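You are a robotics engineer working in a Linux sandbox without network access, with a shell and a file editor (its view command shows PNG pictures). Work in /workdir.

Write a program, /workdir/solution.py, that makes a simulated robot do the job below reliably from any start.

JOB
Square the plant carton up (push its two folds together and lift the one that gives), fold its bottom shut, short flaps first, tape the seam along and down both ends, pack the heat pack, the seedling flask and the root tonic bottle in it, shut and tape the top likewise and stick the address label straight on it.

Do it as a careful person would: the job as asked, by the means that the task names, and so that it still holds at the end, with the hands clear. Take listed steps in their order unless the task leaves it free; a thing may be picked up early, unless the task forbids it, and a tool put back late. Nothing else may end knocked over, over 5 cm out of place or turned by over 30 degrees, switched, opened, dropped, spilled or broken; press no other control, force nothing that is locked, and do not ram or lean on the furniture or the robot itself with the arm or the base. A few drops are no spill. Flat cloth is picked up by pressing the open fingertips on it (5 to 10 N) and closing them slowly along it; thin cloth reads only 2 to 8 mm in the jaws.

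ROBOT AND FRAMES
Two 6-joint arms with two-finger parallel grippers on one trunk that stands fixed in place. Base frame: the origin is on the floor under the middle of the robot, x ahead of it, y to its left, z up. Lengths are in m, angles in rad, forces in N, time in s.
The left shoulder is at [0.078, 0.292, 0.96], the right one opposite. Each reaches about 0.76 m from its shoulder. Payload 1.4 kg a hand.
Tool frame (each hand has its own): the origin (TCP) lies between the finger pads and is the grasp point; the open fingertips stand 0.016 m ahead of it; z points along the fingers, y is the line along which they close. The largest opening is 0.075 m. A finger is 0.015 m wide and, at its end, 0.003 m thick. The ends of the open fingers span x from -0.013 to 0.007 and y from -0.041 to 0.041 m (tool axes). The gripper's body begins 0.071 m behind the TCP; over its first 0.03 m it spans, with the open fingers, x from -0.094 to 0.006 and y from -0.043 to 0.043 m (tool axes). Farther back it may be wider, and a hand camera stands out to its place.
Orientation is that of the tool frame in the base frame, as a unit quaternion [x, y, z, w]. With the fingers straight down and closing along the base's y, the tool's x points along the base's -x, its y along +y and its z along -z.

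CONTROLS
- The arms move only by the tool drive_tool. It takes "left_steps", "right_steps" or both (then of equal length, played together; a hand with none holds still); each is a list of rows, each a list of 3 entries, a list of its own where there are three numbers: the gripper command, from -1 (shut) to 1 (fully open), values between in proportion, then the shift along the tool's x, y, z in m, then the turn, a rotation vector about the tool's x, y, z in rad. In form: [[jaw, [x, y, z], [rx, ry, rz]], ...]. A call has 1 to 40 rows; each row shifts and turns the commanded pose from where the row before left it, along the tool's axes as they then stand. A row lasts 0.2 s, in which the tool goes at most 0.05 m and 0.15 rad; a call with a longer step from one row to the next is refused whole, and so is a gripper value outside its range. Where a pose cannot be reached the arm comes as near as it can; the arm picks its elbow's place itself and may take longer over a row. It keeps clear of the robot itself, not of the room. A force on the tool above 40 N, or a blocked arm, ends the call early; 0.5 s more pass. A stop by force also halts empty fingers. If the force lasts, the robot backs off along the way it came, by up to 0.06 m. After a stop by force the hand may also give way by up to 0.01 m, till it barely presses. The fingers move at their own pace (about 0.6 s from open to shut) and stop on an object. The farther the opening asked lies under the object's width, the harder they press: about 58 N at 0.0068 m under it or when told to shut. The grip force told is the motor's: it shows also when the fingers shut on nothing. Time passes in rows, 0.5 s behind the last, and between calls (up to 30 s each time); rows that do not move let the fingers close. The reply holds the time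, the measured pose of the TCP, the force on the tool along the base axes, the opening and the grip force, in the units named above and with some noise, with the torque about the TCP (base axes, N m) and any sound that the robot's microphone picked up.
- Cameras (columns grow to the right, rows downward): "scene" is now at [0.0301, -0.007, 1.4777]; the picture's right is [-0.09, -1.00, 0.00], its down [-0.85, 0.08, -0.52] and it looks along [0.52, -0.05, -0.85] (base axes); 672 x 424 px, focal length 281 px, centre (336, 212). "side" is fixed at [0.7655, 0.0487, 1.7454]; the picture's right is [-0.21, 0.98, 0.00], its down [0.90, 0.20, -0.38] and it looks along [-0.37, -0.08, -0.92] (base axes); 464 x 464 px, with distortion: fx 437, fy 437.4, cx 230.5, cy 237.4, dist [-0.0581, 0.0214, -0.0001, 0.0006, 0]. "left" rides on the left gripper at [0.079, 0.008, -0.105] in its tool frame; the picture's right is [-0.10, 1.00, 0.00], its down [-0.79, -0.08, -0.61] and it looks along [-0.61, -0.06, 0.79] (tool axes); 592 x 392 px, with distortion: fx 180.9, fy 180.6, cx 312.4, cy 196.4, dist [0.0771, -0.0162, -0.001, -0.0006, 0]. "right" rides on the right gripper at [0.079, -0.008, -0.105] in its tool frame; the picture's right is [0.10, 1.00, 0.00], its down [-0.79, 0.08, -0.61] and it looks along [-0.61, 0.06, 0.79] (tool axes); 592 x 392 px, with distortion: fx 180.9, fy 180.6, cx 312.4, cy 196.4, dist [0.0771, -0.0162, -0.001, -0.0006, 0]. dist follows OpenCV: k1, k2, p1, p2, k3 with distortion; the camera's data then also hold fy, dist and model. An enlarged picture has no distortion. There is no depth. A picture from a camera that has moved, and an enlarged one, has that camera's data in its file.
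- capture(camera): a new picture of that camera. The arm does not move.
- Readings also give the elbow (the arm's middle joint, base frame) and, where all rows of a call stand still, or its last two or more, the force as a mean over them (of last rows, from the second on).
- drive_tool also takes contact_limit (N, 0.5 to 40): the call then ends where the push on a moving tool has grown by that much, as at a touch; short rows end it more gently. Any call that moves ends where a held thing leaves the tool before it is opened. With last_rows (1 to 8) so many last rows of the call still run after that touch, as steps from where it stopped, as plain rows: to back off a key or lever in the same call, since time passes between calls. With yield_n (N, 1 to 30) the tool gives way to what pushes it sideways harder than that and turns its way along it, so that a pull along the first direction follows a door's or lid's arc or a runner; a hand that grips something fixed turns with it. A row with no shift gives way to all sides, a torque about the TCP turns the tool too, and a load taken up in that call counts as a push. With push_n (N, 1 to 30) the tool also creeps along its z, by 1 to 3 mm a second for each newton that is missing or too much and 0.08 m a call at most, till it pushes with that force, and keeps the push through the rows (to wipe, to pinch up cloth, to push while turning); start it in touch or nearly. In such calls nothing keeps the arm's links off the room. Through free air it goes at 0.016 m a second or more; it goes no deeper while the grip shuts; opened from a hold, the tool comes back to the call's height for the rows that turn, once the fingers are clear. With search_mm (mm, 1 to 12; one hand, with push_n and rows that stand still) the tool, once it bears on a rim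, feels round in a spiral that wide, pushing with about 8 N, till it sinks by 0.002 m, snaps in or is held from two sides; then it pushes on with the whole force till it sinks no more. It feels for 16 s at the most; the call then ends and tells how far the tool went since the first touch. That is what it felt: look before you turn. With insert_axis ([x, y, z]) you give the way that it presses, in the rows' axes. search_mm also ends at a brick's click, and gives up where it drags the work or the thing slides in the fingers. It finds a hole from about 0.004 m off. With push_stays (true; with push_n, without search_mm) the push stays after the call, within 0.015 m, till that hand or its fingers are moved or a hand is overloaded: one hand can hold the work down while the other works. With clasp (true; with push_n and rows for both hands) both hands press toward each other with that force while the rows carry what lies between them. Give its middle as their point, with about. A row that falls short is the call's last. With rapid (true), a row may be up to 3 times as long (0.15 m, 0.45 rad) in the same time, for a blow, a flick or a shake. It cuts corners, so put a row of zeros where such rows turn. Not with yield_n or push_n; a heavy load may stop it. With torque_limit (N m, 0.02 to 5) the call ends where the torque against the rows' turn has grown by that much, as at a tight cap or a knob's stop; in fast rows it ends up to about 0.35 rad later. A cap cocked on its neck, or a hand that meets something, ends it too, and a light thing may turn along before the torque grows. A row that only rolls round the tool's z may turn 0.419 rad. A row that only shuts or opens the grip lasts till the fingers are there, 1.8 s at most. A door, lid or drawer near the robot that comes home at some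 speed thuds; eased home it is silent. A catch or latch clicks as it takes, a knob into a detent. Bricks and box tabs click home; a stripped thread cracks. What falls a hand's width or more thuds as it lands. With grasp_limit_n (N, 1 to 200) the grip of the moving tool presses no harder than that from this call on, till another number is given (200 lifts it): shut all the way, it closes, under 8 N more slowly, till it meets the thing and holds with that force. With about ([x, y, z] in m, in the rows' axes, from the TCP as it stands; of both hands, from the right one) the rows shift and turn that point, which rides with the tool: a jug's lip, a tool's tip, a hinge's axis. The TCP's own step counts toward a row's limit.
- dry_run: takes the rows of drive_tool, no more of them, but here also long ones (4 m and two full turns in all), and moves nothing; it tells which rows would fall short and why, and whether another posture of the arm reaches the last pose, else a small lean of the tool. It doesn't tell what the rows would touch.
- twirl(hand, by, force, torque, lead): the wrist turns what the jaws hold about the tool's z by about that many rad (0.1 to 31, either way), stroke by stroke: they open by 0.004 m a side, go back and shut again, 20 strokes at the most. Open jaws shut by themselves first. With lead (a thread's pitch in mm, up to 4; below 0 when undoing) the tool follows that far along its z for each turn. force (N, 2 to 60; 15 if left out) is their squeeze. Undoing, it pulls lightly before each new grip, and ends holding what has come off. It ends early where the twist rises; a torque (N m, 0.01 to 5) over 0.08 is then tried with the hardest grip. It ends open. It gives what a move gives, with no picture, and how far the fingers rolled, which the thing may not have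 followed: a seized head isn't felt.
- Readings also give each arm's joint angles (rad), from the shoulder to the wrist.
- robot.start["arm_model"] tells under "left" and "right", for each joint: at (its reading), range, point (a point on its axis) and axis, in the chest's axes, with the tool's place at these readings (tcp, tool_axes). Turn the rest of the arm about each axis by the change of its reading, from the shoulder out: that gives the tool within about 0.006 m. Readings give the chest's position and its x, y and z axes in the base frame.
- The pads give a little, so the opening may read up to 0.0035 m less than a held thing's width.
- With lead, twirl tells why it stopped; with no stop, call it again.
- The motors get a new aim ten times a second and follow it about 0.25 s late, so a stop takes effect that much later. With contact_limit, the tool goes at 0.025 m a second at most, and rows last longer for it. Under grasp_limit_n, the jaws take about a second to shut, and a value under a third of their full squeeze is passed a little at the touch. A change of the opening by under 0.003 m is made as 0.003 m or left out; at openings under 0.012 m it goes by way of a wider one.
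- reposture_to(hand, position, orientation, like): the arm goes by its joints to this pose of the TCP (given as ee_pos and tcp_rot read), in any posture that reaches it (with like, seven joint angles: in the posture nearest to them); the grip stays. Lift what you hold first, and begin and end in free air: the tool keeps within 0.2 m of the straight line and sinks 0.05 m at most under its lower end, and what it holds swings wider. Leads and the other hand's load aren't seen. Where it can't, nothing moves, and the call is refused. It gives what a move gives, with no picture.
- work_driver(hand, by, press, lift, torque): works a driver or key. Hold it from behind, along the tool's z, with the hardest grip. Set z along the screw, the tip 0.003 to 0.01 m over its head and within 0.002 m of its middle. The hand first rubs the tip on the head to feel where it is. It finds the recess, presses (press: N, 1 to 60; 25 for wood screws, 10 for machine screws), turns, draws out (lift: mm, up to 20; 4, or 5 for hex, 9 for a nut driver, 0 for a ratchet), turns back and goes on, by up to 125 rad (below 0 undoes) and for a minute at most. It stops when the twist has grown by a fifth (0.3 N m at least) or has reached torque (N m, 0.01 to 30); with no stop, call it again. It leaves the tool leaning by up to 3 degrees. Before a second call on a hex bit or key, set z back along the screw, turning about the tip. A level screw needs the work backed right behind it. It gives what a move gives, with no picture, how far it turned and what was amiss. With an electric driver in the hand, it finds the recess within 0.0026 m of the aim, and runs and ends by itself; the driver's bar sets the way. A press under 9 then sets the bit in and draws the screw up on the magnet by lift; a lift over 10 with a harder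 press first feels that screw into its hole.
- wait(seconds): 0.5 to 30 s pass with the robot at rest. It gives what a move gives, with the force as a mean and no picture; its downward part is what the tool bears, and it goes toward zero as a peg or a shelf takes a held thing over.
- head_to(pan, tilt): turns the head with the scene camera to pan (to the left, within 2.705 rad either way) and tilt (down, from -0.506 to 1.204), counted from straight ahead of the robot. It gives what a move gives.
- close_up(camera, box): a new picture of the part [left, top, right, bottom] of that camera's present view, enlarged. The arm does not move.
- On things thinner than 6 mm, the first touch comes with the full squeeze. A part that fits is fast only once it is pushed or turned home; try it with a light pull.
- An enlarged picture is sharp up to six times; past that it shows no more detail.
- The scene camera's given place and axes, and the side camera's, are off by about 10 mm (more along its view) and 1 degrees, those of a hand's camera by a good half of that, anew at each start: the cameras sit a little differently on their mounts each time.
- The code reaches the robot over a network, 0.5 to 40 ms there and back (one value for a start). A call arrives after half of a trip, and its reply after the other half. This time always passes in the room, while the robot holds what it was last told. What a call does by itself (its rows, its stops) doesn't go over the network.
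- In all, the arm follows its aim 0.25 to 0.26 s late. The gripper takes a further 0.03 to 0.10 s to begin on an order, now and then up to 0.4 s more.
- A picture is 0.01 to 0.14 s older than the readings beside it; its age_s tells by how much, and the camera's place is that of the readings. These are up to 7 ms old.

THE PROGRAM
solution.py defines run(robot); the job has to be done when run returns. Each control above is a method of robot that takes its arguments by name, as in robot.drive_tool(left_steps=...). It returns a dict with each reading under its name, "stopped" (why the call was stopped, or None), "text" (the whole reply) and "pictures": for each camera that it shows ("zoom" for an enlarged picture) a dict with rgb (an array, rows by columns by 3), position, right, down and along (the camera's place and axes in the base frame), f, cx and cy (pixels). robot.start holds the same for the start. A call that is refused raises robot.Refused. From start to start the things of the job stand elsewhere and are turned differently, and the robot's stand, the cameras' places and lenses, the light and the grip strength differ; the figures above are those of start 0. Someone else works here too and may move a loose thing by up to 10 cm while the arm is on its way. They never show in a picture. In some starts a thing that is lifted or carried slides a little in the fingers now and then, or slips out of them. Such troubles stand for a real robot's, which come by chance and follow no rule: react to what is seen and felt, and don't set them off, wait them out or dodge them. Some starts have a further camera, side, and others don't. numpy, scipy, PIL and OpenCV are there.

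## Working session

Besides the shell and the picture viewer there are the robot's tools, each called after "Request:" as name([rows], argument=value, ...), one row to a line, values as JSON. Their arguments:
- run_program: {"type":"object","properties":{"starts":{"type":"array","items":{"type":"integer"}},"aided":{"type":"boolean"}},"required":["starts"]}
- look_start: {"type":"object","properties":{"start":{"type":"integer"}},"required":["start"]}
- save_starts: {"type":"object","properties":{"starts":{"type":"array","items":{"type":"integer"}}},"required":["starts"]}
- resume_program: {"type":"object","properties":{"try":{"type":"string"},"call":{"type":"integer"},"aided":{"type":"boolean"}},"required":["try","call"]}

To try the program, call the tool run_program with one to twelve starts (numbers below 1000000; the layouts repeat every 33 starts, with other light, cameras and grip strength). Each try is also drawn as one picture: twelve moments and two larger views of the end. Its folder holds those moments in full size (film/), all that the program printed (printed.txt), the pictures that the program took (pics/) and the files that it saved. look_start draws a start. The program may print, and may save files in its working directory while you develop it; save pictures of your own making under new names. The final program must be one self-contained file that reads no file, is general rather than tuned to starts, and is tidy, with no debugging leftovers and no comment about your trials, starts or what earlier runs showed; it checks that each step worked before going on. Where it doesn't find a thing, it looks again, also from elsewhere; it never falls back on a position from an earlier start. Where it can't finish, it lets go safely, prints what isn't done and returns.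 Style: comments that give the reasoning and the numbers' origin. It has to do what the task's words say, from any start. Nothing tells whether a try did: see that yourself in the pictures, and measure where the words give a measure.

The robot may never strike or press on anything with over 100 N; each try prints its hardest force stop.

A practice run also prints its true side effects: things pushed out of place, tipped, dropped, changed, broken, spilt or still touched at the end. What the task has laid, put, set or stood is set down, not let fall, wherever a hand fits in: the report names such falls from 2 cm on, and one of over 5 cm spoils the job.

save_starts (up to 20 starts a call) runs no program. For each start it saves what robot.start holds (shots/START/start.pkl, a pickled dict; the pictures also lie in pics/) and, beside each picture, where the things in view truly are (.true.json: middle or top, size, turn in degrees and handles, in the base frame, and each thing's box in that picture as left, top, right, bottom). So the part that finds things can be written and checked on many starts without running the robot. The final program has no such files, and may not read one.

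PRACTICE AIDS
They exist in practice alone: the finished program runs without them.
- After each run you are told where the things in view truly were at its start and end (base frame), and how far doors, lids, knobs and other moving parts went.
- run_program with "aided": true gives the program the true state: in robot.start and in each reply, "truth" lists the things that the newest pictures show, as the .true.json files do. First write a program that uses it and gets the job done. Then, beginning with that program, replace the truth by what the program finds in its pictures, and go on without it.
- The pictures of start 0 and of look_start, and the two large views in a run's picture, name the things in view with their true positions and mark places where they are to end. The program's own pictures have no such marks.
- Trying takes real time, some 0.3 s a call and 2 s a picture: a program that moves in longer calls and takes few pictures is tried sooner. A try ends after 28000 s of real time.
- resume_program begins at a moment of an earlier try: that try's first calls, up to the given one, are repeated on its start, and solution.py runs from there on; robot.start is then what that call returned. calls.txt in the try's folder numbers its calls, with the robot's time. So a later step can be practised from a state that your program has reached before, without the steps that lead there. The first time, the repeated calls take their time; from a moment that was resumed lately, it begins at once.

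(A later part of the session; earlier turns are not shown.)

Request:
run_program(starts=[231,232,233,234,235,236,237,238,239,240,241], aided=true)

```text
start 231: the program ran to its end; ended at 1091 s after 684 calls; force stops 3, the hardest at 40 N; side effects: mo gun is still touched; picture: runs/136_start231/film.png
truly, at the start (base frame, m): plant carton middle [0.399, 0.044, 0.742], turned -78.0 degrees; heat pack middle [0.641, 0.237, 0.751], turned 24.0 degrees; plant carton inside top [0.351, 0.033, 0.818], turned -78.0 degrees; seedling flask middle [0.361, 0.239, 0.779], turned -95.0 degrees; root tonic bottle middle [0.454, 0.222, 0.781], turned 152.0 degrees; address label middle [0.423, -0.307, 0.815], turned -109.0 degrees; plant carton back bottom flap middle [0.339, -0.122, 0.751], turned to 0.0 degrees (shut 90.0, open 0.0); plant carton front bottom flap middle [0.308, 0.024, 0.742], turned to 0.0 degrees (shut 90.0, open 0.0); plant carton left bottom flap middle [0.304, 0.059, 0.748], turned to 0.0 degrees (shut 90.0, open 0.0); plant carton back wall middle [0.431, -0.103, 0.751], turned to 178.0 degrees (shut 90.0, open 0.0); plant carton left wall middle [0.392, 0.078, 0.748], turned to 2.0 degrees (shut 90.0, open 0.0); plant carton back top flap middle [0.522, -0.083, 0.751], turned to 0.0 degrees (shut 90.0, open 0.0); plant carton front top flap middle [0.491, 0.063, 0.742], turned to 0.0 degrees (shut 90.0, open 0.0); plant carton left top flap middle [0.48, 0.097, 0.748], turned to 0.0 degrees (shut 90.0, open 0.0); label feeder middle [0.447, -0.315, 0.777], turned -109.0 degrees; green tape gun middle [0.492, 0.387, 0.769], turned 1.0 degrees
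truly, at the end (base frame, m): plant carton middle [0.45, 0.119, 0.871], turned -136.0 degrees; heat pack middle [0.556, 0.387, 0.751], turned 9.0 degrees; plant carton inside top [0.503, 0.063, 0.921], turned -136.0 degrees; seedling flask middle [0.339, 0.387, 0.779], turned -80.0 degrees; root tonic bottle middle [0.441, 0.389, 0.781], turned 168.0 degrees; address label middle [0.423, -0.307, 0.815], turned -109.0 degrees; green tape gun middle [0.235, 0.613, 0.871], turned -19.0 degrees; plant carton back bottom flap middle [0.533, 0.039, 0.927], turned to 90.4 degrees (shut 90.0, open 0.0); plant carton back wall middle [0.56, 0.012, 0.871], turned to 88.0 degrees (shut 90.0, open 0.0); plant carton right bottom flap middle [0.45, 0.015, 0.922], turned to 91.4 degrees (shut 90.0, open 0.0); plant carton left bottom flap middle [0.559, 0.115, 0.921], turned to 92.7 degrees (shut 90.0, open 0.0); plant carton front bottom flap middle [0.476, 0.091, 0.927], turned to 90.4 degrees (shut 90.0, open 0.0); plant carton right wall middle [0.424, -0.012, 0.871], turned to 92.0 degrees (shut 90.0, open 0.0); plant carton left wall middle [0.586, 0.142, 0.871], turned to 92.0 degrees (shut 90.0, open 0.0); plant carton back top flap middle [0.56, 0.011, 0.778], turned to -0.8 degrees (shut 90.0, open 0.0); plant carton right top flap middle [0.424, -0.012, 0.782], turned to -0.0 degrees (shut 90.0, open 0.0)
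truly, parts that move: plant carton back bottom flap turns from 90 (shut) to 0 (open) degrees: 0 at the start, -22.7 to 90.4 on the way, 90.4 at the end; plant carton front bottom flap turns from 90 (shut) to 0 (open) degrees: 0 at the start, -0.1 to 90.4 on the way, 90.4 at the end; plant carton left bottom flap turns from 90 (shut) to 0 (open) degrees: 0 at the start, 0 to 154.8 on the way, 92.7 at the end; plant carton back wall turns from 90 (shut) to 0 (open) degrees: 178 at the start, 45 to 178 on the way, 88 at the end; plant carton left wall turns from 90 (shut) to 0 (open) degrees: 2 at the start, 2 to 135 on the way, 92 at the end; plant carton back top flap turns from 90 (shut) to 0 (open) degrees: 0 at the start, -0.8 to 3.1 on the way, -0.8 at the end; plant carton front top flap turns from 90 (shut) to 0 (open) degrees: 0 at the start, -2.5 to 3.5 on the way, 3.4 at the end; plant carton left top flap turns from 90 (shut) to 0 (open) degrees: 0 at the start, 0 to 0 on the way, 0 at the end
EXC <run_path>.Mishap: stopped in row 3 (right hand): the force on the tool passed its limit at 40 N (th

start 232: the program ran to its end; ended at 1280 s after 786 calls; force stops 0; side effects: none; picture: runs/136_start232/film.png
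truly, at the start (base frame, m): plant carton middle [0.481, 0.037, 0.742], turned -90.0 degrees; heat pack middle [0.637, 0.208, 0.751], turned 98.0 degrees; plant carton inside top [0.431, 0.036, 0.818], turned -90.0 degrees; seedling flask middle [0.437, 0.204, 0.779], turned -13.0 degrees; root tonic bottle middle [0.519, 0.197, 0.781], turned 172.0 degrees; address label middle [0.457, -0.308, 0.815], turned -123.0 degrees; plant carton back bottom flap middle [0.388, -0.114, 0.751], turned to 0.0 degrees (shut 90.0, open 0.0); plant carton back wall middle [0.481, -0.113, 0.751], turned to 178.0 degrees (shut 90.0, open 0.0); plant carton front bottom flap middle [0.387, 0.036, 0.742], turned to 0.0 degrees (shut 90.0, open 0.0); plant carton left bottom flap middle [0.391, 0.071, 0.748], turned to 0.0 degrees (shut 90.0, open 0.0); label feeder middle [0.479, -0.322, 0.777], turned -123.0 degrees; plant carton back top flap middle [0.575, -0.113, 0.751], turned to 0.0 degrees (shut 90.0, open 0.0); plant carton left wall middle [0.481, 0.072, 0.748], turned to 2.0 degrees (shut 90.0, open 0.0); green tape gun middle [0.507, 0.379, 0.769], turned 2.0 degrees; plant carton front top flap middle [0.575, 0.037, 0.742], turned to 0.0 degrees (shut 90.0, open 0.0); plant carton left top flap middle [0.57, 0.072, 0.748], turned to 0.0 degrees (shut 90.0, open 0.0)
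truly, at the end (base frame, m): plant carton middle [0.541, 0.014, 0.797], turned -153.0 degrees; heat pack middle [0.445, 0.069, 0.758], turned 26.0 degrees; plant carton inside top [0.506, 0.082, 0.748], turned -153.0 degrees; seedling flask middle [0.524, 0.045, 0.783], turned 129.0 degrees; root tonic bottle middle [0.498, 0.123, 0.784], turned 128.0 degrees; address label middle [0.457, -0.308, 0.815], turned -123.0 degrees; plant carton right top flap middle [0.444, 0.049, 0.847], turned to 93.1 degrees (shut 90.0, open 0.0); plant carton right wall middle [0.409, 0.033, 0.797], turned to 92.4 degrees (shut 90.0, open 0.0); plant carton back top flap middle [0.494, 0.12, 0.861], turned to 78.8 degrees (shut 90.0, open 0.0); plant carton front top flap middle [0.524, 0.047, 0.861], turned to 78.7 degrees (shut 90.0, open 0.0); plant carton back wall middle [0.477, 0.154, 0.797], turned to 87.6 degrees (shut 90.0, open 0.0); plant carton back bottom flap middle [0.494, 0.12, 0.742], turned to 90.0 degrees (shut 90.0, open 0.0); plant carton front bottom flap middle [0.523, 0.048, 0.742], turned to 90.0 degrees (shut 90.0, open 0.0); plant carton left top flap middle [0.574, 0.118, 0.849], turned to 90.7 degrees (shut 90.0, open 0.0); plant carton left bottom flap middle [0.574, 0.118, 0.745], turned to 89.7 degrees (shut 90.0, open 0.0); plant carton left wall middle [0.609, 0.134, 0.797], turned to 92.4 degrees (shut 90.0, open 0.0)
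truly, parts that move: plant carton back bottom flap turns from 90 (shut) to 0 (open) degrees: 0 at the start, -21.2 to 90.4 on the way, 90 at the end; plant carton back wall turns from 90 (shut) to 0 (open) degrees: 178 at the start, 45 to 178 on the way, 87.6 at the end; plant carton front bottom flap turns from 90 (shut) to 0 (open) degrees: 0 at the start, -1.2 to 90.3 on the way, 90 at the end; plant carton left bottom flap turns from 90 (shut) to 0 (open) degrees: 0 at the start, 0 to 156.3 on the way, 89.7 at the end; plant carton back top flap turns from 90 (shut) to 0 (open) degrees: 0 at the start, -0.6 to 90.4 on the way, 78.8 at the end; plant carton left wall turns from 90 (shut) to 0 (open) degrees: 2 at the start, 2 to 135 on the way, 92.4 at the end; plant carton front top flap turns from 90 (shut) to 0 (open) degrees: 0 at the start, -2.4 to 90.4 on the way, 78.7 at the end; plant carton left top flap turns from 90 (shut) to 0 (open) degrees: 0 at the start, -0.9 to 153.8 on the way, 90.7 at the end
EXC <run_path>.Mishap: the jaws missed the flap

start 233: the program ran to its end; ended at 693 s after 475 calls; force stops 0; side effects: none; picture: runs/136_start233/film.png
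truly, at the start (base frame, m): heat pack middle [0.596, 0.253, 0.751], turned -43.0 degrees; plant carton inside top [0.339, 0.138, 0.818], turned -96.0 degrees; seedling flask middle [0.448, 0.316, 0.779], turned -174.0 degrees; root tonic bottle middle [0.632, 0.163, 0.781], turned 154.0 degrees; address label middle [0.411, -0.302, 0.815], turned -84.0 degrees; plant carton back bottom flap middle [0.279, -0.007, 0.751], turned to 0.0 degrees (shut 90.0, open 0.0); plant carton back wall middle [0.372, -0.016, 0.751], turned to 178.0 degrees (shut 90.0, open 0.0); plant carton left bottom flap middle [0.302, 0.177, 0.748], turned to 0.0 degrees (shut 90.0, open 0.0); plant carton left wall middle [0.392, 0.168, 0.748], turned to 2.0 degrees (shut 90.0, open 0.0); plant carton front bottom flap middle [0.295, 0.142, 0.742], turned to 0.0 degrees (shut 90.0, open 0.0); plant carton back top flap middle [0.466, -0.026, 0.751], turned to 0.0 degrees (shut 90.0, open 0.0); plant carton left top flap middle [0.481, 0.158, 0.748], turned to 0.0 degrees (shut 90.0, open 0.0); plant carton front top flap middle [0.481, 0.123, 0.742], turned to 0.0 degrees (shut 90.0, open 0.0); green tape gun middle [0.446, 0.437, 0.769], turned 2.0 degrees; label feeder middle [0.437, -0.299, 0.777], turned -84.0 degrees
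truly, at the end (base frame, m): plant carton middle [0.395, 0.111, 0.871], turned -154.0 degrees; heat pack middle [0.545, 0.425, 0.751], turned 15.0 degrees; plant carton inside top [0.429, 0.042, 0.921], turned -154.0 degrees; seedling flask middle [0.311, 0.429, 0.779], turned -150.0 degrees; root tonic bottle middle [0.392, 0.426, 0.781], turned -173.0 degrees; address label middle [0.411, -0.302, 0.815], turned -84.0 degrees; green tape gun middle [0.195, 0.661, 0.769], turned -14.0 degrees; pot deck middle [0.468, -0.545, 0.754], turned -2.0 degrees; parts block middle [0.358, -0.77, 0.748], turned -90.0 degrees; level float middle [0.358, -0.813, 0.789], turned -90.0 degrees; label feeder middle [0.437, -0.299, 0.777], turned -84.0 degrees; level tube middle [0.358, -0.862, 0.78], turned -90.0 degrees; folded green t-shirt middle [0.605, 0.711, 0.769], turned -89.0 degrees
truly, parts that move: plant carton back bottom flap turns from 90 (shut) to 0 (open) degrees: 0 at the start, -20.2 to 90.4 on the way, 90.4 at the end; plant carton back wall turns from 90 (shut) to 0 (open) degrees: 178 at the start, 45 to 178 on the way, 88.5 at the end; plant carton left bottom flap turns from 90 (shut) to 0 (open) degrees: 0 at the start, 0 to 151.7 on the way, 91.7 at the end; plant carton left wall turns from 90 (shut) to 0 (open) degrees: 2 at the start, 2 to 135 on the way, 91.5 at the end; plant carton front bottom flap turns from 90 (shut) to 0 (open) degrees: 0 at the start, -0.7 to 90.5 on the way, 90.5 at the end; plant carton back top flap turns from 90 (shut) to 0 (open) degrees: 0 at the start, 0 to 2.1 on the way, 2 at the end; plant carton left top flap turns from 90 (shut) to 0 (open) degrees: 0 at the start, 0 to 0 on the way, 0 at the end; plant carton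 front top flap turns from 90 (shut) to 0 (open) degrees: 0 at the start, -1.7 to 2.7 on the way, 1.3 at the end
EXC <run_path>.Mishap: the hands find no room at the carton

start 234: the program ran to its end; ended at 886 s after 563 calls; force stops 0; side effects: none; picture: runs/136_start234/film.png
truly, at the start (base frame, m): plant carton middle [0.432, 0.06, 0.742], turned -57.0 degrees; heat pack middle [0.628, 0.202, 0.751], turned -160.0 degrees; plant carton inside top [0.39, 0.033, 0.818], turned -57.0 degrees; seedling flask middle [0.387, 0.236, 0.779], turned -88.0 degrees; root tonic bottle middle [0.644, 0.113, 0.781], turned -167.0 degrees; address label middle [0.4, -0.296, 0.815], turned -104.0 degrees; plant carton left bottom flap middle [0.337, 0.04, 0.748], turned to 0.0 degrees (shut 90.0, open 0.0); plant carton back bottom flap middle [0.434, -0.117, 0.751], turned to 0.0 degrees (shut 90.0, open 0.0); plant carton left wall middle [0.412, 0.089, 0.748], turned to 2.0 degrees (shut 90.0, open 0.0); plant carton front bottom flap middle [0.353, 0.009, 0.742], turned to 0.0 degrees (shut 90.0, open 0.0); plant carton left top flap middle [0.488, 0.138, 0.748], turned to 0.0 degrees (shut 90.0, open 0.0); plant carton back wall middle [0.513, -0.066, 0.751], turned to 178.0 degrees (shut 90.0, open 0.0); label feeder middle [0.425, -0.303, 0.777], turned -104.0 degrees; plant carton front top flap middle [0.51, 0.111, 0.742], turned to 0.0 degrees (shut 90.0, open 0.0); plant carton back top flap middle [0.592, -0.015, 0.751], turned to 0.0 degrees (shut 90.0, open 0.0); green tape gun middle [0.494, 0.368, 0.769], turned 0.0 degrees
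truly, at the end (base frame, m): plant carton middle [0.39, 0.119, 0.871], turned -154.0 degrees; heat pack middle [0.579, 0.385, 0.751], turned -170.0 degrees; plant carton inside top [0.424, 0.05, 0.921], turned -154.0 degrees; seedling flask middle [0.342, 0.385, 0.779], turned -73.0 degrees; root tonic bottle middle [0.424, 0.385, 0.781], turned -136.0 degrees; address label middle [0.4, -0.296, 0.815], turned -104.0 degrees; green tape gun middle [0.252, 0.622, 0.769], turned -22.0 degrees; label feeder middle [0.425, -0.303, 0.777], turned -104.0 degrees; pot deck middle [0.518, -0.595, 0.754], turned -2.0 degrees; parts block middle [0.408, -0.82, 0.748], turned -90.0 degrees; level float middle [0.408, -0.863, 0.789], turned -90.0 degrees
truly, parts that move: plant carton left bottom flap turns from 90 (shut) to 0 (open) degrees: 0 at the start, 0 to 155.1 on the way, 90.8 at the end; plant carton back bottom flap turns from 90 (shut) to 0 (open) degrees: 0 at the start, -19.6 to 90.3 on the way, 90.3 at the end; plant carton left wall turns from 90 (shut) to 0 (open) degrees: 2 at the start, 2 to 135 on the way, 92.3 at the end; plant carton front bottom flap turns from 90 (shut) to 0 (open) degrees: 0 at the start, -0.1 to 90.3 on the way, 90.3 at the end; plant carton left top flap turns from 90 (shut) to 0 (open) degrees: 0 at the start, 0 to 0.7 on the way, 0.7 at the end; plant carton back wall turns from 90 (shut) to 0 (open) degrees: 178 at the start, 45 to 178 on the way, 87.7 at the end; plant carton front top flap turns from 90 (shut) to 0 (open) degrees: 0 at the start, -2.1 to 2.6 on the way, 1.6 at the end; plant carton back top flap turns from 90 (shut) to 0 (open) degrees: 0 at the start, 0 to 2.1 on the way, 1.7 at the end
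EXC <run_path>.Mishap: the hands find no room at the carton

start 235: the program ran to its end; ended at 701 s after 484 calls; force stops 0; side effects: none; picture: runs/136_start235/film.png
truly, at the start (base frame, m): heat pack middle [0.694, 0.195, 0.751], turned 8.0 degrees; plant carton inside top [0.455, 0.058, 0.818], turned -83.0 degrees; seedling flask middle [0.46, 0.244, 0.779], turned -16.0 degrees; root tonic bottle middle [0.676, 0.113, 0.781], turned -168.0 degrees; address label middle [0.585, -0.337, 0.815], turned -118.0 degrees; plant carton back bottom flap middle [0.429, -0.096, 0.751], turned to 0.0 degrees (shut 90.0, open 0.0); plant carton front bottom flap middle [0.411, 0.053, 0.742], turned to 0.0 degrees (shut 90.0, open 0.0); plant carton left bottom flap middle [0.411, 0.088, 0.748], turned to 0.0 degrees (shut 90.0, open 0.0); plant carton back wall middle [0.522, -0.085, 0.751], turned to 178.0 degrees (shut 90.0, open 0.0); plant carton left wall middle [0.5, 0.099, 0.748], turned to 2.0 degrees (shut 90.0, open 0.0); plant carton back top flap middle [0.615, -0.074, 0.751], turned to 0.0 degrees (shut 90.0, open 0.0); plant carton left top flap middle [0.589, 0.11, 0.748], turned to 0.0 degrees (shut 90.0, open 0.0); plant carton front top flap middle [0.597, 0.075, 0.742], turned to 0.0 degrees (shut 90.0, open 0.0)
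truly, at the end (base frame, m): plant carton middle [0.403, 0.114, 0.871], turned -156.0 degrees; heat pack middle [0.589, 0.325, 0.751], turned 5.0 degrees; plant carton inside top [0.434, 0.044, 0.921], turned -156.0 degrees; seedling flask middle [0.388, 0.385, 0.779], turned -3.0 degrees; root tonic bottle middle [0.467, 0.383, 0.781], turned -135.0 degrees; address label middle [0.585, -0.337, 0.815], turned -118.0 degrees; green tape gun middle [0.298, 0.62, 0.769], turned -28.0 degrees; pot deck middle [0.568, -0.595, 0.754], turned -2.0 degrees; parts block middle [0.458, -0.82, 0.748], turned -90.0 degrees; level float middle [0.458, -0.863, 0.789], turned -90.0 degrees
truly, parts that move: plant carton back bottom flap turns from 90 (shut) to 0 (open) degrees: 0 at the start, -18.1 to 90.4 on the way, 90.3 at the end; plant carton front bottom flap turns from 90 (shut) to 0 (open) degrees: 0 at the start, -0.8 to 90.4 on the way, 90.4 at the end; plant carton left bottom flap turns from 90 (shut) to 0 (open) degrees: 0 at the start, 0 to 151.5 on the way, 91 at the end; plant carton back wall turns from 90 (shut) to 0 (open) degrees: 178 at the start, 45 to 178 on the way, 87.6 at the end; plant carton left wall turns from 90 (shut) to 0 (open) degrees: 2 at the start, 2 to 135 on the way, 92.4 at the end; plant carton back top flap turns from 90 (shut) to 0 (open) degrees: 0 at the start, 0 to 1.8 on the way, 0.1 at the end; plant carton left top flap turns from 90 (shut) to 0 (open) degrees: 0 at the start, 0 to 0 on the way, 0 at the end; plant carton front top flap turns from 90 (shut) to 0 (open) degrees: 0 at the start, -2 to 2.1 on the way, 1.4 at the end
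EXC <run_path>.Mishap: the hands find no room at the carton

start 236: the program ran to its end; ended at 1298 s after 776 calls; force stops 0; side effects: none; picture: runs/136_start236/film.png
truly, at the start (base frame, m): plant carton middle [0.412, 0.149, 0.742], turned -71.0 degrees; heat pack middle [0.619, 0.342, 0.751], turned 127.0 degrees; plant carton inside top [0.365, 0.132, 0.818], turned -71.0 degrees; seedling flask middle [0.362, 0.359, 0.779], turned 118.0 degrees; root tonic bottle middle [0.492, 0.364, 0.781], turned 79.0 degrees; address label middle [0.459, -0.228, 0.815], turned -71.0 degrees; plant carton back bottom flap middle [0.373, -0.024, 0.751], turned to 0.0 degrees (shut 90.0, open 0.0); plant carton front bottom flap middle [0.324, 0.117, 0.742], turned to 0.0 degrees (shut 90.0, open 0.0); plant carton left bottom flap middle [0.316, 0.152, 0.748], turned to 0.0 degrees (shut 90.0, open 0.0); plant carton back wall middle [0.462, 0.007, 0.751], turned to 178.0 degrees (shut 90.0, open 0.0); plant carton left wall middle [0.4, 0.182, 0.748], turned to 2.0 degrees (shut 90.0, open 0.0); plant carton left top flap middle [0.485, 0.211, 0.748], turned to 0.0 degrees (shut 90.0, open 0.0); plant carton front top flap middle [0.501, 0.18, 0.742], turned to 0.0 degrees (shut 90.0, open 0.0); plant carton back top flap middle [0.55, 0.038, 0.751], turned to 0.0 degrees (shut 90.0, open 0.0); label feeder middle [0.484, -0.22, 0.777], turned -71.0 degrees; green tape gun middle [0.549, 0.476, 0.769], turned 1.0 degrees
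truly, at the end (base frame, m): plant carton middle [0.489, -0.009, 0.797], turned -152.0 degrees; heat pack middle [0.392, 0.047, 0.758], turned 30.0 degrees; plant carton inside top [0.452, 0.059, 0.748], turned -152.0 degrees; seedling flask middle [0.475, 0.036, 0.783], turned -172.0 degrees; root tonic bottle middle [0.447, 0.1, 0.784], turned 41.0 degrees; address label middle [0.439, 0.094, 0.855], turned -62.0 degrees; parts block middle [0.408, -0.72, 0.748], turned -90.0 degrees; level float middle [0.408, -0.763, 0.789], turned -90.0 degrees; pot deck middle [0.518, -0.495, 0.754], turned -2.0 degrees; level tube middle [0.408, -0.812, 0.78], turned -90.0 degrees; green tape gun middle [0.546, 0.473, 0.769], turned 1.0 degrees
truly, parts that move: plant carton back bottom flap turns from 90 (shut) to 0 (open) degrees: 0 at the start, -21.4 to 90.3 on the way, 90 at the end; plant carton front bottom flap turns from 90 (shut) to 0 (open) degrees: 0 at the start, -1.5 to 90.3 on the way, 90 at the end; plant carton left bottom flap turns from 90 (shut) to 0 (open) degrees: 0 at the start, 0 to 153.3 on the way, 89.7 at the end; plant carton back wall turns from 90 (shut) to 0 (open) degrees: 178 at the start, 45 to 178 on the way, 87.6 at the end; plant carton left wall turns from 90 (shut) to 0 (open) degrees: 2 at the start, 2 to 135 on the way, 92.4 at the end; plant carton left top flap turns from 90 (shut) to 0 (open) degrees: 0 at the start, -1 to 152.7 on the way, 90.8 at the end; plant carton front top flap turns from 90 (shut) to 0 (open) degrees: 0 at the start, -1.8 to 90.4 on the way, 90.3 at the end; plant carton back top flap turns from 90 (shut) to 0 (open) degrees: 0 at the start, -0.6 to 90.3 on the way, 90.3 at the end

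start 237: the program ran to its end; ended at 747 s after 529 calls; force stops 0; side effects: none; picture: runs/136_start237/film.png
truly, at the start (base frame, m): heat pack middle [0.705, 0.297, 0.751], turned -19.0 degrees; plant carton inside top [0.427, 0.206, 0.818], turned -84.0 degrees; seedling flask middle [0.449, 0.381, 0.779], turned -141.0 degrees; root tonic bottle middle [0.525, 0.404, 0.781], turned -94.0 degrees; address label middle [0.456, -0.205, 0.815], turned -92.0 degrees; plant carton back bottom flap middle [0.398, 0.052, 0.751], turned to 0.0 degrees (shut 90.0, open 0.0); plant carton front bottom flap middle [0.383, 0.201, 0.742], turned to 0.0 degrees (shut 90.0, open 0.0); plant carton back wall middle [0.491, 0.062, 0.751], turned to 178.0 degrees (shut 90.0, open 0.0); plant carton left bottom flap middle [0.383, 0.237, 0.748], turned to 0.0 degrees (shut 90.0, open 0.0); plant carton left wall middle [0.473, 0.246, 0.748], turned to 2.0 degrees (shut 90.0, open 0.0); label feeder middle [0.482, -0.206, 0.777], turned -92.0 degrees; plant carton back top flap middle [0.585, 0.071, 0.751], turned to 0.0 degrees (shut 90.0, open 0.0); plant carton front top flap middle [0.57, 0.22, 0.742], turned to 0.0 degrees (shut 90.0, open 0.0); plant carton left top flap middle [0.562, 0.255, 0.748], turned to 0.0 degrees (shut 90.0, open 0.0); green tape gun middle [0.542, 0.524, 0.769], turned 3.0 degrees
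truly, at the end (base frame, m): plant carton middle [0.401, 0.12, 0.871], turned -155.0 degrees; heat pack middle [0.562, 0.514, 0.751], turned 24.0 degrees; plant carton inside top [0.434, 0.051, 0.921], turned -155.0 degrees; seedling flask middle [0.459, 0.51, 0.779], turned -119.0 degrees; root tonic bottle middle [0.384, 0.532, 0.781], turned -46.0 degrees; address label middle [0.456, -0.205, 0.815], turned -92.0 degrees; green tape gun middle [0.287, 0.76, 0.769], turned -23.0 degrees; level float middle [0.458, -0.713, 0.789], turned -90.0 degrees; parts block middle [0.458, -0.67, 0.748], turned -90.0 degrees; level tube middle [0.458, -0.762, 0.78], turned -90.0 degrees; pot deck middle [0.568, -0.445, 0.754], turned -2.0 degrees
truly, parts that move: plant carton back bottom flap turns from 90 (shut) to 0 (open) degrees: 0 at the start, -18.9 to 90.5 on the way, 90.4 at the end; plant carton front bottom flap turns from 90 (shut) to 0 (open) degrees: 0 at the start, -1.5 to 90.4 on the way, 90.4 at the end; plant carton back wall turns from 90 (shut) to 0 (open) degrees: 178 at the start, 45 to 178 on the way, 89 at the end; plant carton left bottom flap turns from 90 (shut) to 0 (open) degrees: 0 at the start, 0 to 158 on the way, 92.8 at the end; plant carton left wall turns from 90 (shut) to 0 (open) degrees: 2 at the start, 2 to 135 on the way, 91 at the end; plant carton back top flap turns from 90 (shut) to 0 (open) degrees: 0 at the start, 0 to 2 on the way, 1.8 at the end; plant carton front top flap turns from 90 (shut) to 0 (open) degrees: 0 at the start, -1 to 2.9 on the way, 1.3 at the end; plant carton left top flap turns from 90 (shut) to 0 (open) degrees: 0 at the start, 0 to 0 on the way, 0 at the end
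EXC <run_path>.Mishap: the hands find no room at the carton

start 238: the program ran to its end; ended at 712 s after 485 calls; force stops 0; side effects: none; picture: runs/136_start238/film.png
truly, at the start (base frame, m): plant carton middle [0.423, 0.044, 0.742], turned -96.0 degrees; heat pack middle [0.535, 0.23, 0.751], turned 89.0 degrees; plant carton inside top [0.373, 0.049, 0.818], turned -96.0 degrees; seedling flask middle [0.387, 0.239, 0.779], turned 101.0 degrees; root tonic bottle middle [0.465, 0.23, 0.781], turned 10.0 degrees; address label middle [0.601, -0.338, 0.815], turned -94.0 degrees; plant carton back bottom flap middle [0.315, -0.096, 0.751], turned to 0.0 degrees (shut 90.0, open 0.0); plant carton front bottom flap middle [0.329, 0.053, 0.742], turned to 0.0 degrees (shut 90.0, open 0.0); plant carton back wall middle [0.408, -0.105, 0.751], turned to 178.0 degrees (shut 90.0, open 0.0); plant carton left bottom flap middle [0.336, 0.088, 0.748], turned to 0.0 degrees (shut 90.0, open 0.0); plant carton left wall middle [0.426, 0.079, 0.748], turned to 2.0 degrees (shut 90.0, open 0.0); plant carton back top flap middle [0.502, -0.114, 0.751], turned to 0.0 degrees (shut 90.0, open 0.0); plant carton front top flap middle [0.516, 0.035, 0.742], turned to 0.0 degrees (shut 90.0, open 0.0); plant carton left top flap middle [0.515, 0.071, 0.748], turned to 0.0 degrees (shut 90.0, open 0.0)
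truly, at the end (base frame, m): plant carton middle [0.395, 0.116, 0.871], turned -153.0 degrees; heat pack middle [0.534, 0.372, 0.751], turned -171.0 degrees; plant carton inside top [0.43, 0.048, 0.921], turned -153.0 degrees; seedling flask middle [0.342, 0.392, 0.779], turned 119.0 degrees; root tonic bottle middle [0.418, 0.392, 0.781], turned 18.0 degrees; address label middle [0.601, -0.338, 0.815], turned -94.0 degrees; green tape gun middle [0.239, 0.631, 0.769], turned -22.0 degrees; pot deck middle [0.518, -0.595, 0.754], turned -2.0 degrees; parts block middle [0.408, -0.82, 0.748], turned -90.0 degrees; level float middle [0.408, -0.863, 0.789], turned -90.0 degrees
truly, parts that move: plant carton back bottom flap turns from 90 (shut) to 0 (open) degrees: 0 at the start, -19.1 to 90.4 on the way, 90.4 at the end; plant carton front bottom flap turns from 90 (shut) to 0 (open) degrees: 0 at the start, -0.1 to 90.4 on the way, 90.4 at the end; plant carton back wall turns from 90 (shut) to 0 (open) degrees: 178 at the start, 45 to 178 on the way, 88.3 at the end; plant carton left bottom flap turns from 90 (shut) to 0 (open) degrees: 0 at the start, 0 to 158.1 on the way, 93 at the end; plant carton left wall turns from 90 (shut) to 0 (open) degrees: 2 at the start, 2 to 135 on the way, 91.7 at the end; plant carton back top flap turns from 90 (shut) to 0 (open) degrees: 0 at the start, -0.3 to 2.1 on the way, -0.3 at the end; plant carton front top flap turns from 90 (shut) to 0 (open) degrees: 0 at the start, -1.2 to 1.2 on the way, 1 at the end; plant carton left top flap turns from 90 (shut) to 0 (open) degrees: 0 at the start, 0 to 0 on the way, 0 at the end
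EXC <run_path>.Mishap: the hands find no room at the carton

start 239: the program ran to its end; ended at 1315 s after 807 calls; force stops 0; side effects: none; picture: runs/136_start239/film.png
truly, at the start (base frame, m): heat pack middle [0.536, 0.344, 0.751], turned 23.0 degrees; plant carton inside top [0.369, 0.153, 0.818], turned -88.0 degrees; seedling flask middle [0.366, 0.335, 0.779], turned 60.0 degrees; root tonic bottle middle [0.608, 0.262, 0.781], turned -103.0 degrees; address label middle [0.536, -0.249, 0.815], turned -63.0 degrees; plant carton back bottom flap middle [0.329, 0.002, 0.751], turned to 0.0 degrees (shut 90.0, open 0.0); plant carton left bottom flap middle [0.328, 0.187, 0.748], turned to 0.0 degrees (shut 90.0, open 0.0); plant carton front bottom flap middle [0.325, 0.152, 0.742], turned to 0.0 degrees (shut 90.0, open 0.0); plant carton left wall middle [0.418, 0.19, 0.748], turned to 2.0 degrees (shut 90.0, open 0.0); plant carton back wall middle [0.423, 0.005, 0.751], turned to 178.0 degrees (shut 90.0, open 0.0); plant carton left top flap middle [0.508, 0.192, 0.748], turned to 0.0 degrees (shut 90.0, open 0.0); plant carton front top flap middle [0.512, 0.157, 0.742], turned to 0.0 degrees (shut 90.0, open 0.0); plant carton back top flap middle [0.516, 0.007, 0.751], turned to 0.0 degrees (shut 90.0, open 0.0); green tape gun middle [0.489, 0.481, 0.769], turned -1.0 degrees; label feeder middle [0.559, -0.237, 0.777], turned -63.0 degrees
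truly, at the end (base frame, m): plant carton middle [0.476, -0.024, 0.797], turned -147.0 degrees; heat pack middle [0.366, 0.026, 0.758], turned -148.0 degrees; plant carton inside top [0.434, 0.04, 0.748], turned -147.0 degrees; root tonic bottle middle [0.425, 0.084, 0.784], turned -102.0 degrees; address label middle [0.417, 0.073, 0.855], turned -58.0 degrees; parts block middle [0.408, -0.72, 0.748], turned -90.0 degrees; level float middle [0.408, -0.763, 0.789], turned -90.0 degrees; green tape gun middle [0.483, 0.477, 0.769], turned 0.0 degrees; pot deck middle [0.518, -0.495, 0.754], turned -2.0 degrees; level tube middle [0.408, -0.812, 0.78], turned -90.0 degrees
truly, parts that move: plant carton back bottom flap turns from 90 (shut) to 0 (open) degrees: 0 at the start, -20.8 to 90.5 on the way, 90 at the end; plant carton left bottom flap turns from 90 (shut) to 0 (open) degrees: 0 at the start, 0 to 150.5 on the way, 89.7 at the end; plant carton front bottom flap turns from 90 (shut) to 0 (open) degrees: 0 at the start, -1.4 to 90.4 on the way, 90 at the end; plant carton left wall turns from 90 (shut) to 0 (open) degrees: 2 at the start, 2 to 135 on the way, 90 at the end; plant carton back wall turns from 90 (shut) to 0 (open) degrees: 178 at the start, 45 to 178 on the way, 90 at the end; plant carton left top flap turns from 90 (shut) to 0 (open) degrees: 0 at the start, -1.5 to 152.2 on the way, 92.4 at the end; plant carton front top flap turns from 90 (shut) to 0 (open) degrees: 0 at the start, -1.6 to 90.5 on the way, 90.5 at the end; plant carton back top flap turns from 90 (shut) to 0 (open) degrees: 0 at the start, -1.1 to 90.5 on the way, 90.4 at the end

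start 240: the program ran to its end; ended at 1441 s after 878 calls; force stops 0; side effects: none; picture: runs/136_start240/film.png
truly, at the start (base frame, m): heat pack middle [0.669, 0.316, 0.751], turned 94.0 degrees; plant carton inside top [0.473, 0.146, 0.818], turned -100.0 degrees; seedling flask middle [0.428, 0.324, 0.779], turned -92.0 degrees; root tonic bottle middle [0.517, 0.32, 0.781], turned -118.0 degrees; address label middle [0.461, -0.188, 0.815], turned -124.0 degrees; plant carton back bottom flap middle [0.403, 0.007, 0.751], turned to 0.0 degrees (shut 90.0, open 0.0); plant carton left bottom flap middle [0.44, 0.188, 0.748], turned to 0.0 degrees (shut 90.0, open 0.0); plant carton front bottom flap middle [0.43, 0.154, 0.742], turned to 0.0 degrees (shut 90.0, open 0.0); plant carton back wall middle [0.495, -0.01, 0.751], turned to 178.0 degrees (shut 90.0, open 0.0); plant carton left wall middle [0.529, 0.172, 0.748], turned to 2.0 degrees (shut 90.0, open 0.0); label feeder middle [0.482, -0.202, 0.777], turned -124.0 degrees; plant carton back top flap middle [0.587, -0.027, 0.751], turned to 0.0 degrees (shut 90.0, open 0.0); green tape gun middle [0.52, 0.478, 0.769], turned -2.0 degrees; plant carton left top flap middle [0.617, 0.155, 0.748], turned to 0.0 degrees (shut 90.0, open 0.0); plant carton front top flap middle [0.614, 0.12, 0.742], turned to 0.0 degrees (shut 90.0, open 0.0)
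truly, at the end (base frame, m): plant carton middle [0.475, -0.034, 0.797], turned -146.0 degrees; heat pack middle [0.37, 0.009, 0.758], turned 34.0 degrees; plant carton inside top [0.433, 0.03, 0.748], turned -146.0 degrees; seedling flask middle [0.455, 0.003, 0.783], turned 68.0 degrees; root tonic bottle middle [0.418, 0.074, 0.784], turned -137.0 degrees; address label middle [0.415, 0.062, 0.855], turned -57.0 degrees; parts block middle [0.408, -0.72, 0.748], turned -90.0 degrees; level float middle [0.408, -0.763, 0.789], turned -90.0 degrees; green tape gun middle [0.511, 0.474, 0.769], turned -2.0 degrees; level tube middle [0.408, -0.812, 0.78], turned -90.0 degrees; pot deck middle [0.518, -0.495, 0.754], turned -2.0 degrees
truly, parts that move: plant carton back bottom flap turns from 90 (shut) to 0 (open) degrees: 0 at the start, -20 to 90.4 on the way, 90 at the end; plant carton left bottom flap turns from 90 (shut) to 0 (open) degrees: 0 at the start, 0 to 150.2 on the way, 89.7 at the end; plant carton front bottom flap turns from 90 (shut) to 0 (open) degrees: 0 at the start, -1.1 to 90.4 on the way, 90 at the end; plant carton back wall turns from 90 (shut) to 0 (open) degrees: 178 at the start, 45 to 178 on the way, 89.9 at the end; plant carton left wall turns from 90 (shut) to 0 (open) degrees: 2 at the start, 2 to 135 on the way, 90.1 at the end; plant carton back top flap turns from 90 (shut) to 0 (open) degrees: 0 at the start, -1.4 to 90.5 on the way, 90.4 at the end; plant carton left top flap turns from 90 (shut) to 0 (open) degrees: 0 at the start, -1.4 to 149.3 on the way, 91.9 at the end; plant carton front top flap turns from 90 (shut) to 0 (open) degrees: 0 at the start, -1.7 to 90.5 on the way, 90.4 at the end

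start 241: the program ran to its end; ended at 1289 s after 771 calls; force stops 0; side effects: none; picture: runs/136_start241/film.png
truly, at the start (base frame, m): heat pack middle [0.618, 0.335, 0.751], turned -30.0 degrees; plant carton inside top [0.417, 0.129, 0.818], turned -89.0 degrees; seedling flask middle [0.364, 0.305, 0.779], turned 88.0 degrees; root tonic bottle middle [0.471, 0.365, 0.781], turned -93.0 degrees; address label middle [0.493, -0.239, 0.815], turned -84.0 degrees; plant carton back bottom flap middle [0.376, -0.022, 0.751], turned to 0.0 degrees (shut 90.0, open 0.0); plant carton front bottom flap middle [0.373, 0.128, 0.742], turned to 0.0 degrees (shut 90.0, open 0.0); plant carton left bottom flap middle [0.376, 0.163, 0.748], turned to 0.0 degrees (shut 90.0, open 0.0); plant carton back wall middle [0.47, -0.02, 0.751], turned to 178.0 degrees (shut 90.0, open 0.0); plant carton left wall middle [0.466, 0.165, 0.748], turned to 2.0 degrees (shut 90.0, open 0.0); plant carton back top flap middle [0.564, -0.018, 0.751], turned to 0.0 degrees (shut 90.0, open 0.0); label feeder middle [0.519, -0.236, 0.777], turned -84.0 degrees; plant carton left top flap middle [0.556, 0.167, 0.748], turned to 0.0 degrees (shut 90.0, open 0.0); plant carton front top flap middle [0.561, 0.132, 0.742], turned to 0.0 degrees (shut 90.0, open 0.0); green tape gun middle [0.531, 0.478, 0.769], turned 0.0 degrees
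truly, at the end (base frame, m): plant carton middle [0.496, -0.018, 0.797], turned -150.0 degrees; heat pack middle [0.398, 0.037, 0.758], turned -150.0 degrees; plant carton inside top [0.458, 0.049, 0.748], turned -150.0 degrees; seedling flask middle [0.483, 0.018, 0.783], turned 170.0 degrees; root tonic bottle middle [0.451, 0.09, 0.784], turned -111.0 degrees; address label middle [0.446, 0.083, 0.855], turned -61.0 degrees; parts block middle [0.408, -0.72, 0.748], turned -90.0 degrees; level float middle [0.408, -0.763, 0.789], turned -90.0 degrees; pot deck middle [0.518, -0.495, 0.754], turned -2.0 degrees; green tape gun middle [0.526, 0.479, 0.769], turned 1.0 degrees; level tube middle [0.408, -0.812, 0.78], turned -90.0 degrees
truly, parts that move: plant carton back bottom flap turns from 90 (shut) to 0 (open) degrees: 0 at the start, -22.8 to 90.4 on the way, 90 at the end; plant carton front bottom flap turns from 90 (shut) to 0 (open) degrees: 0 at the start, -0.3 to 90.4 on the way, 90 at the end; plant carton left bottom flap turns from 90 (shut) to 0 (open) degrees: 0 at the start, 0 to 149.7 on the way, 89.7 at the end; plant carton back wall turns from 90 (shut) to 0 (open) degrees: 178 at the start, 45 to 178 on the way, 89.4 at the end; plant carton left wall turns from 90 (shut) to 0 (open) degrees: 2 at the start, 2 to 135 on the way, 90.6 at the end; plant carton back top flap turns from 90 (shut) to 0 (open) degrees: 0 at the start, -0.7 to 90.5 on the way, 90.4 at the end; plant carton left top flap turns from 90 (shut) to 0 (open) degrees: 0 at the start, -0.6 to 154.7 on the way, 92.4 at the end; plant carton front top flap turns from 90 (shut) to 0 (open) degrees: 0 at the start, -2.2 to 90.5 on the way, 90.5 at the end
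```

```bash
cd /workdir && ./dg 136 '*' 420
```

```text
start231: 
   S4  !! call 274 drive_tool row 3 (right hand): the held thing left the to |  !! call 275 drive_tool row 1 (left hand): the held thing left the too
   S7 [379] MISHAP the roller has left the seam | [474] MISHAP the tape did not take on the top+ |  !! call 595 drive_tool None ['left hand out of reach, approached as f+++ | [623] MISHAP the tape did not take on the top |  !! call 667 drive_tool row 21 (right hand): the force on the tool pas | [669] MISHAP row 21 (right hand): the force on the tool passed its lim |  !! call 676 drive_tool row 3 (right hand): the for

start232: 
   S16 [675] MISHAP the tape did not take on the near end | [701] MISHAP the jaws missed the flap+++++

start233: 
   S4  !! call 287 drive_tool row 3 (right hand): the held thing left the to
   S8 [437] MISHAP the hands find no room at the carton++++++

start234: 
   S2 [281] MISHAP the carton has been moved | [305] MISHAP the right arm cannot reach where it has to go
   S8 [525] MISHAP the left arm cannot reach where it has to go++++ | [555] MISHAP the hands find no room at the carton+

start235: 
   S8 [446] MISHAP the hands find no room at the carton++++++

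start236: 
start237: 
   S8 [491] MISHAP the hands find no room at the carton++++++

start238: 
   S8 [447] MISHAP the hands find no room at the carton++++++

start239: 
   S1  !! call 152 drive_tool row 3 (left hand): the held thing left the too | [152] MISHAP row 3 (left hand): the held thing left the tool; the comm | [175] MISHAP the jaws missed the bottle
   S4  !! call 325 drive_tool row 3 (right hand): the held thing left the to |  !! call 326 drive_tool row 1 (left hand): the held thing left the too
   S13  !! call 602 drive_tool row 3 (left hand): the held thing left the too

start240: 
start241: 
```

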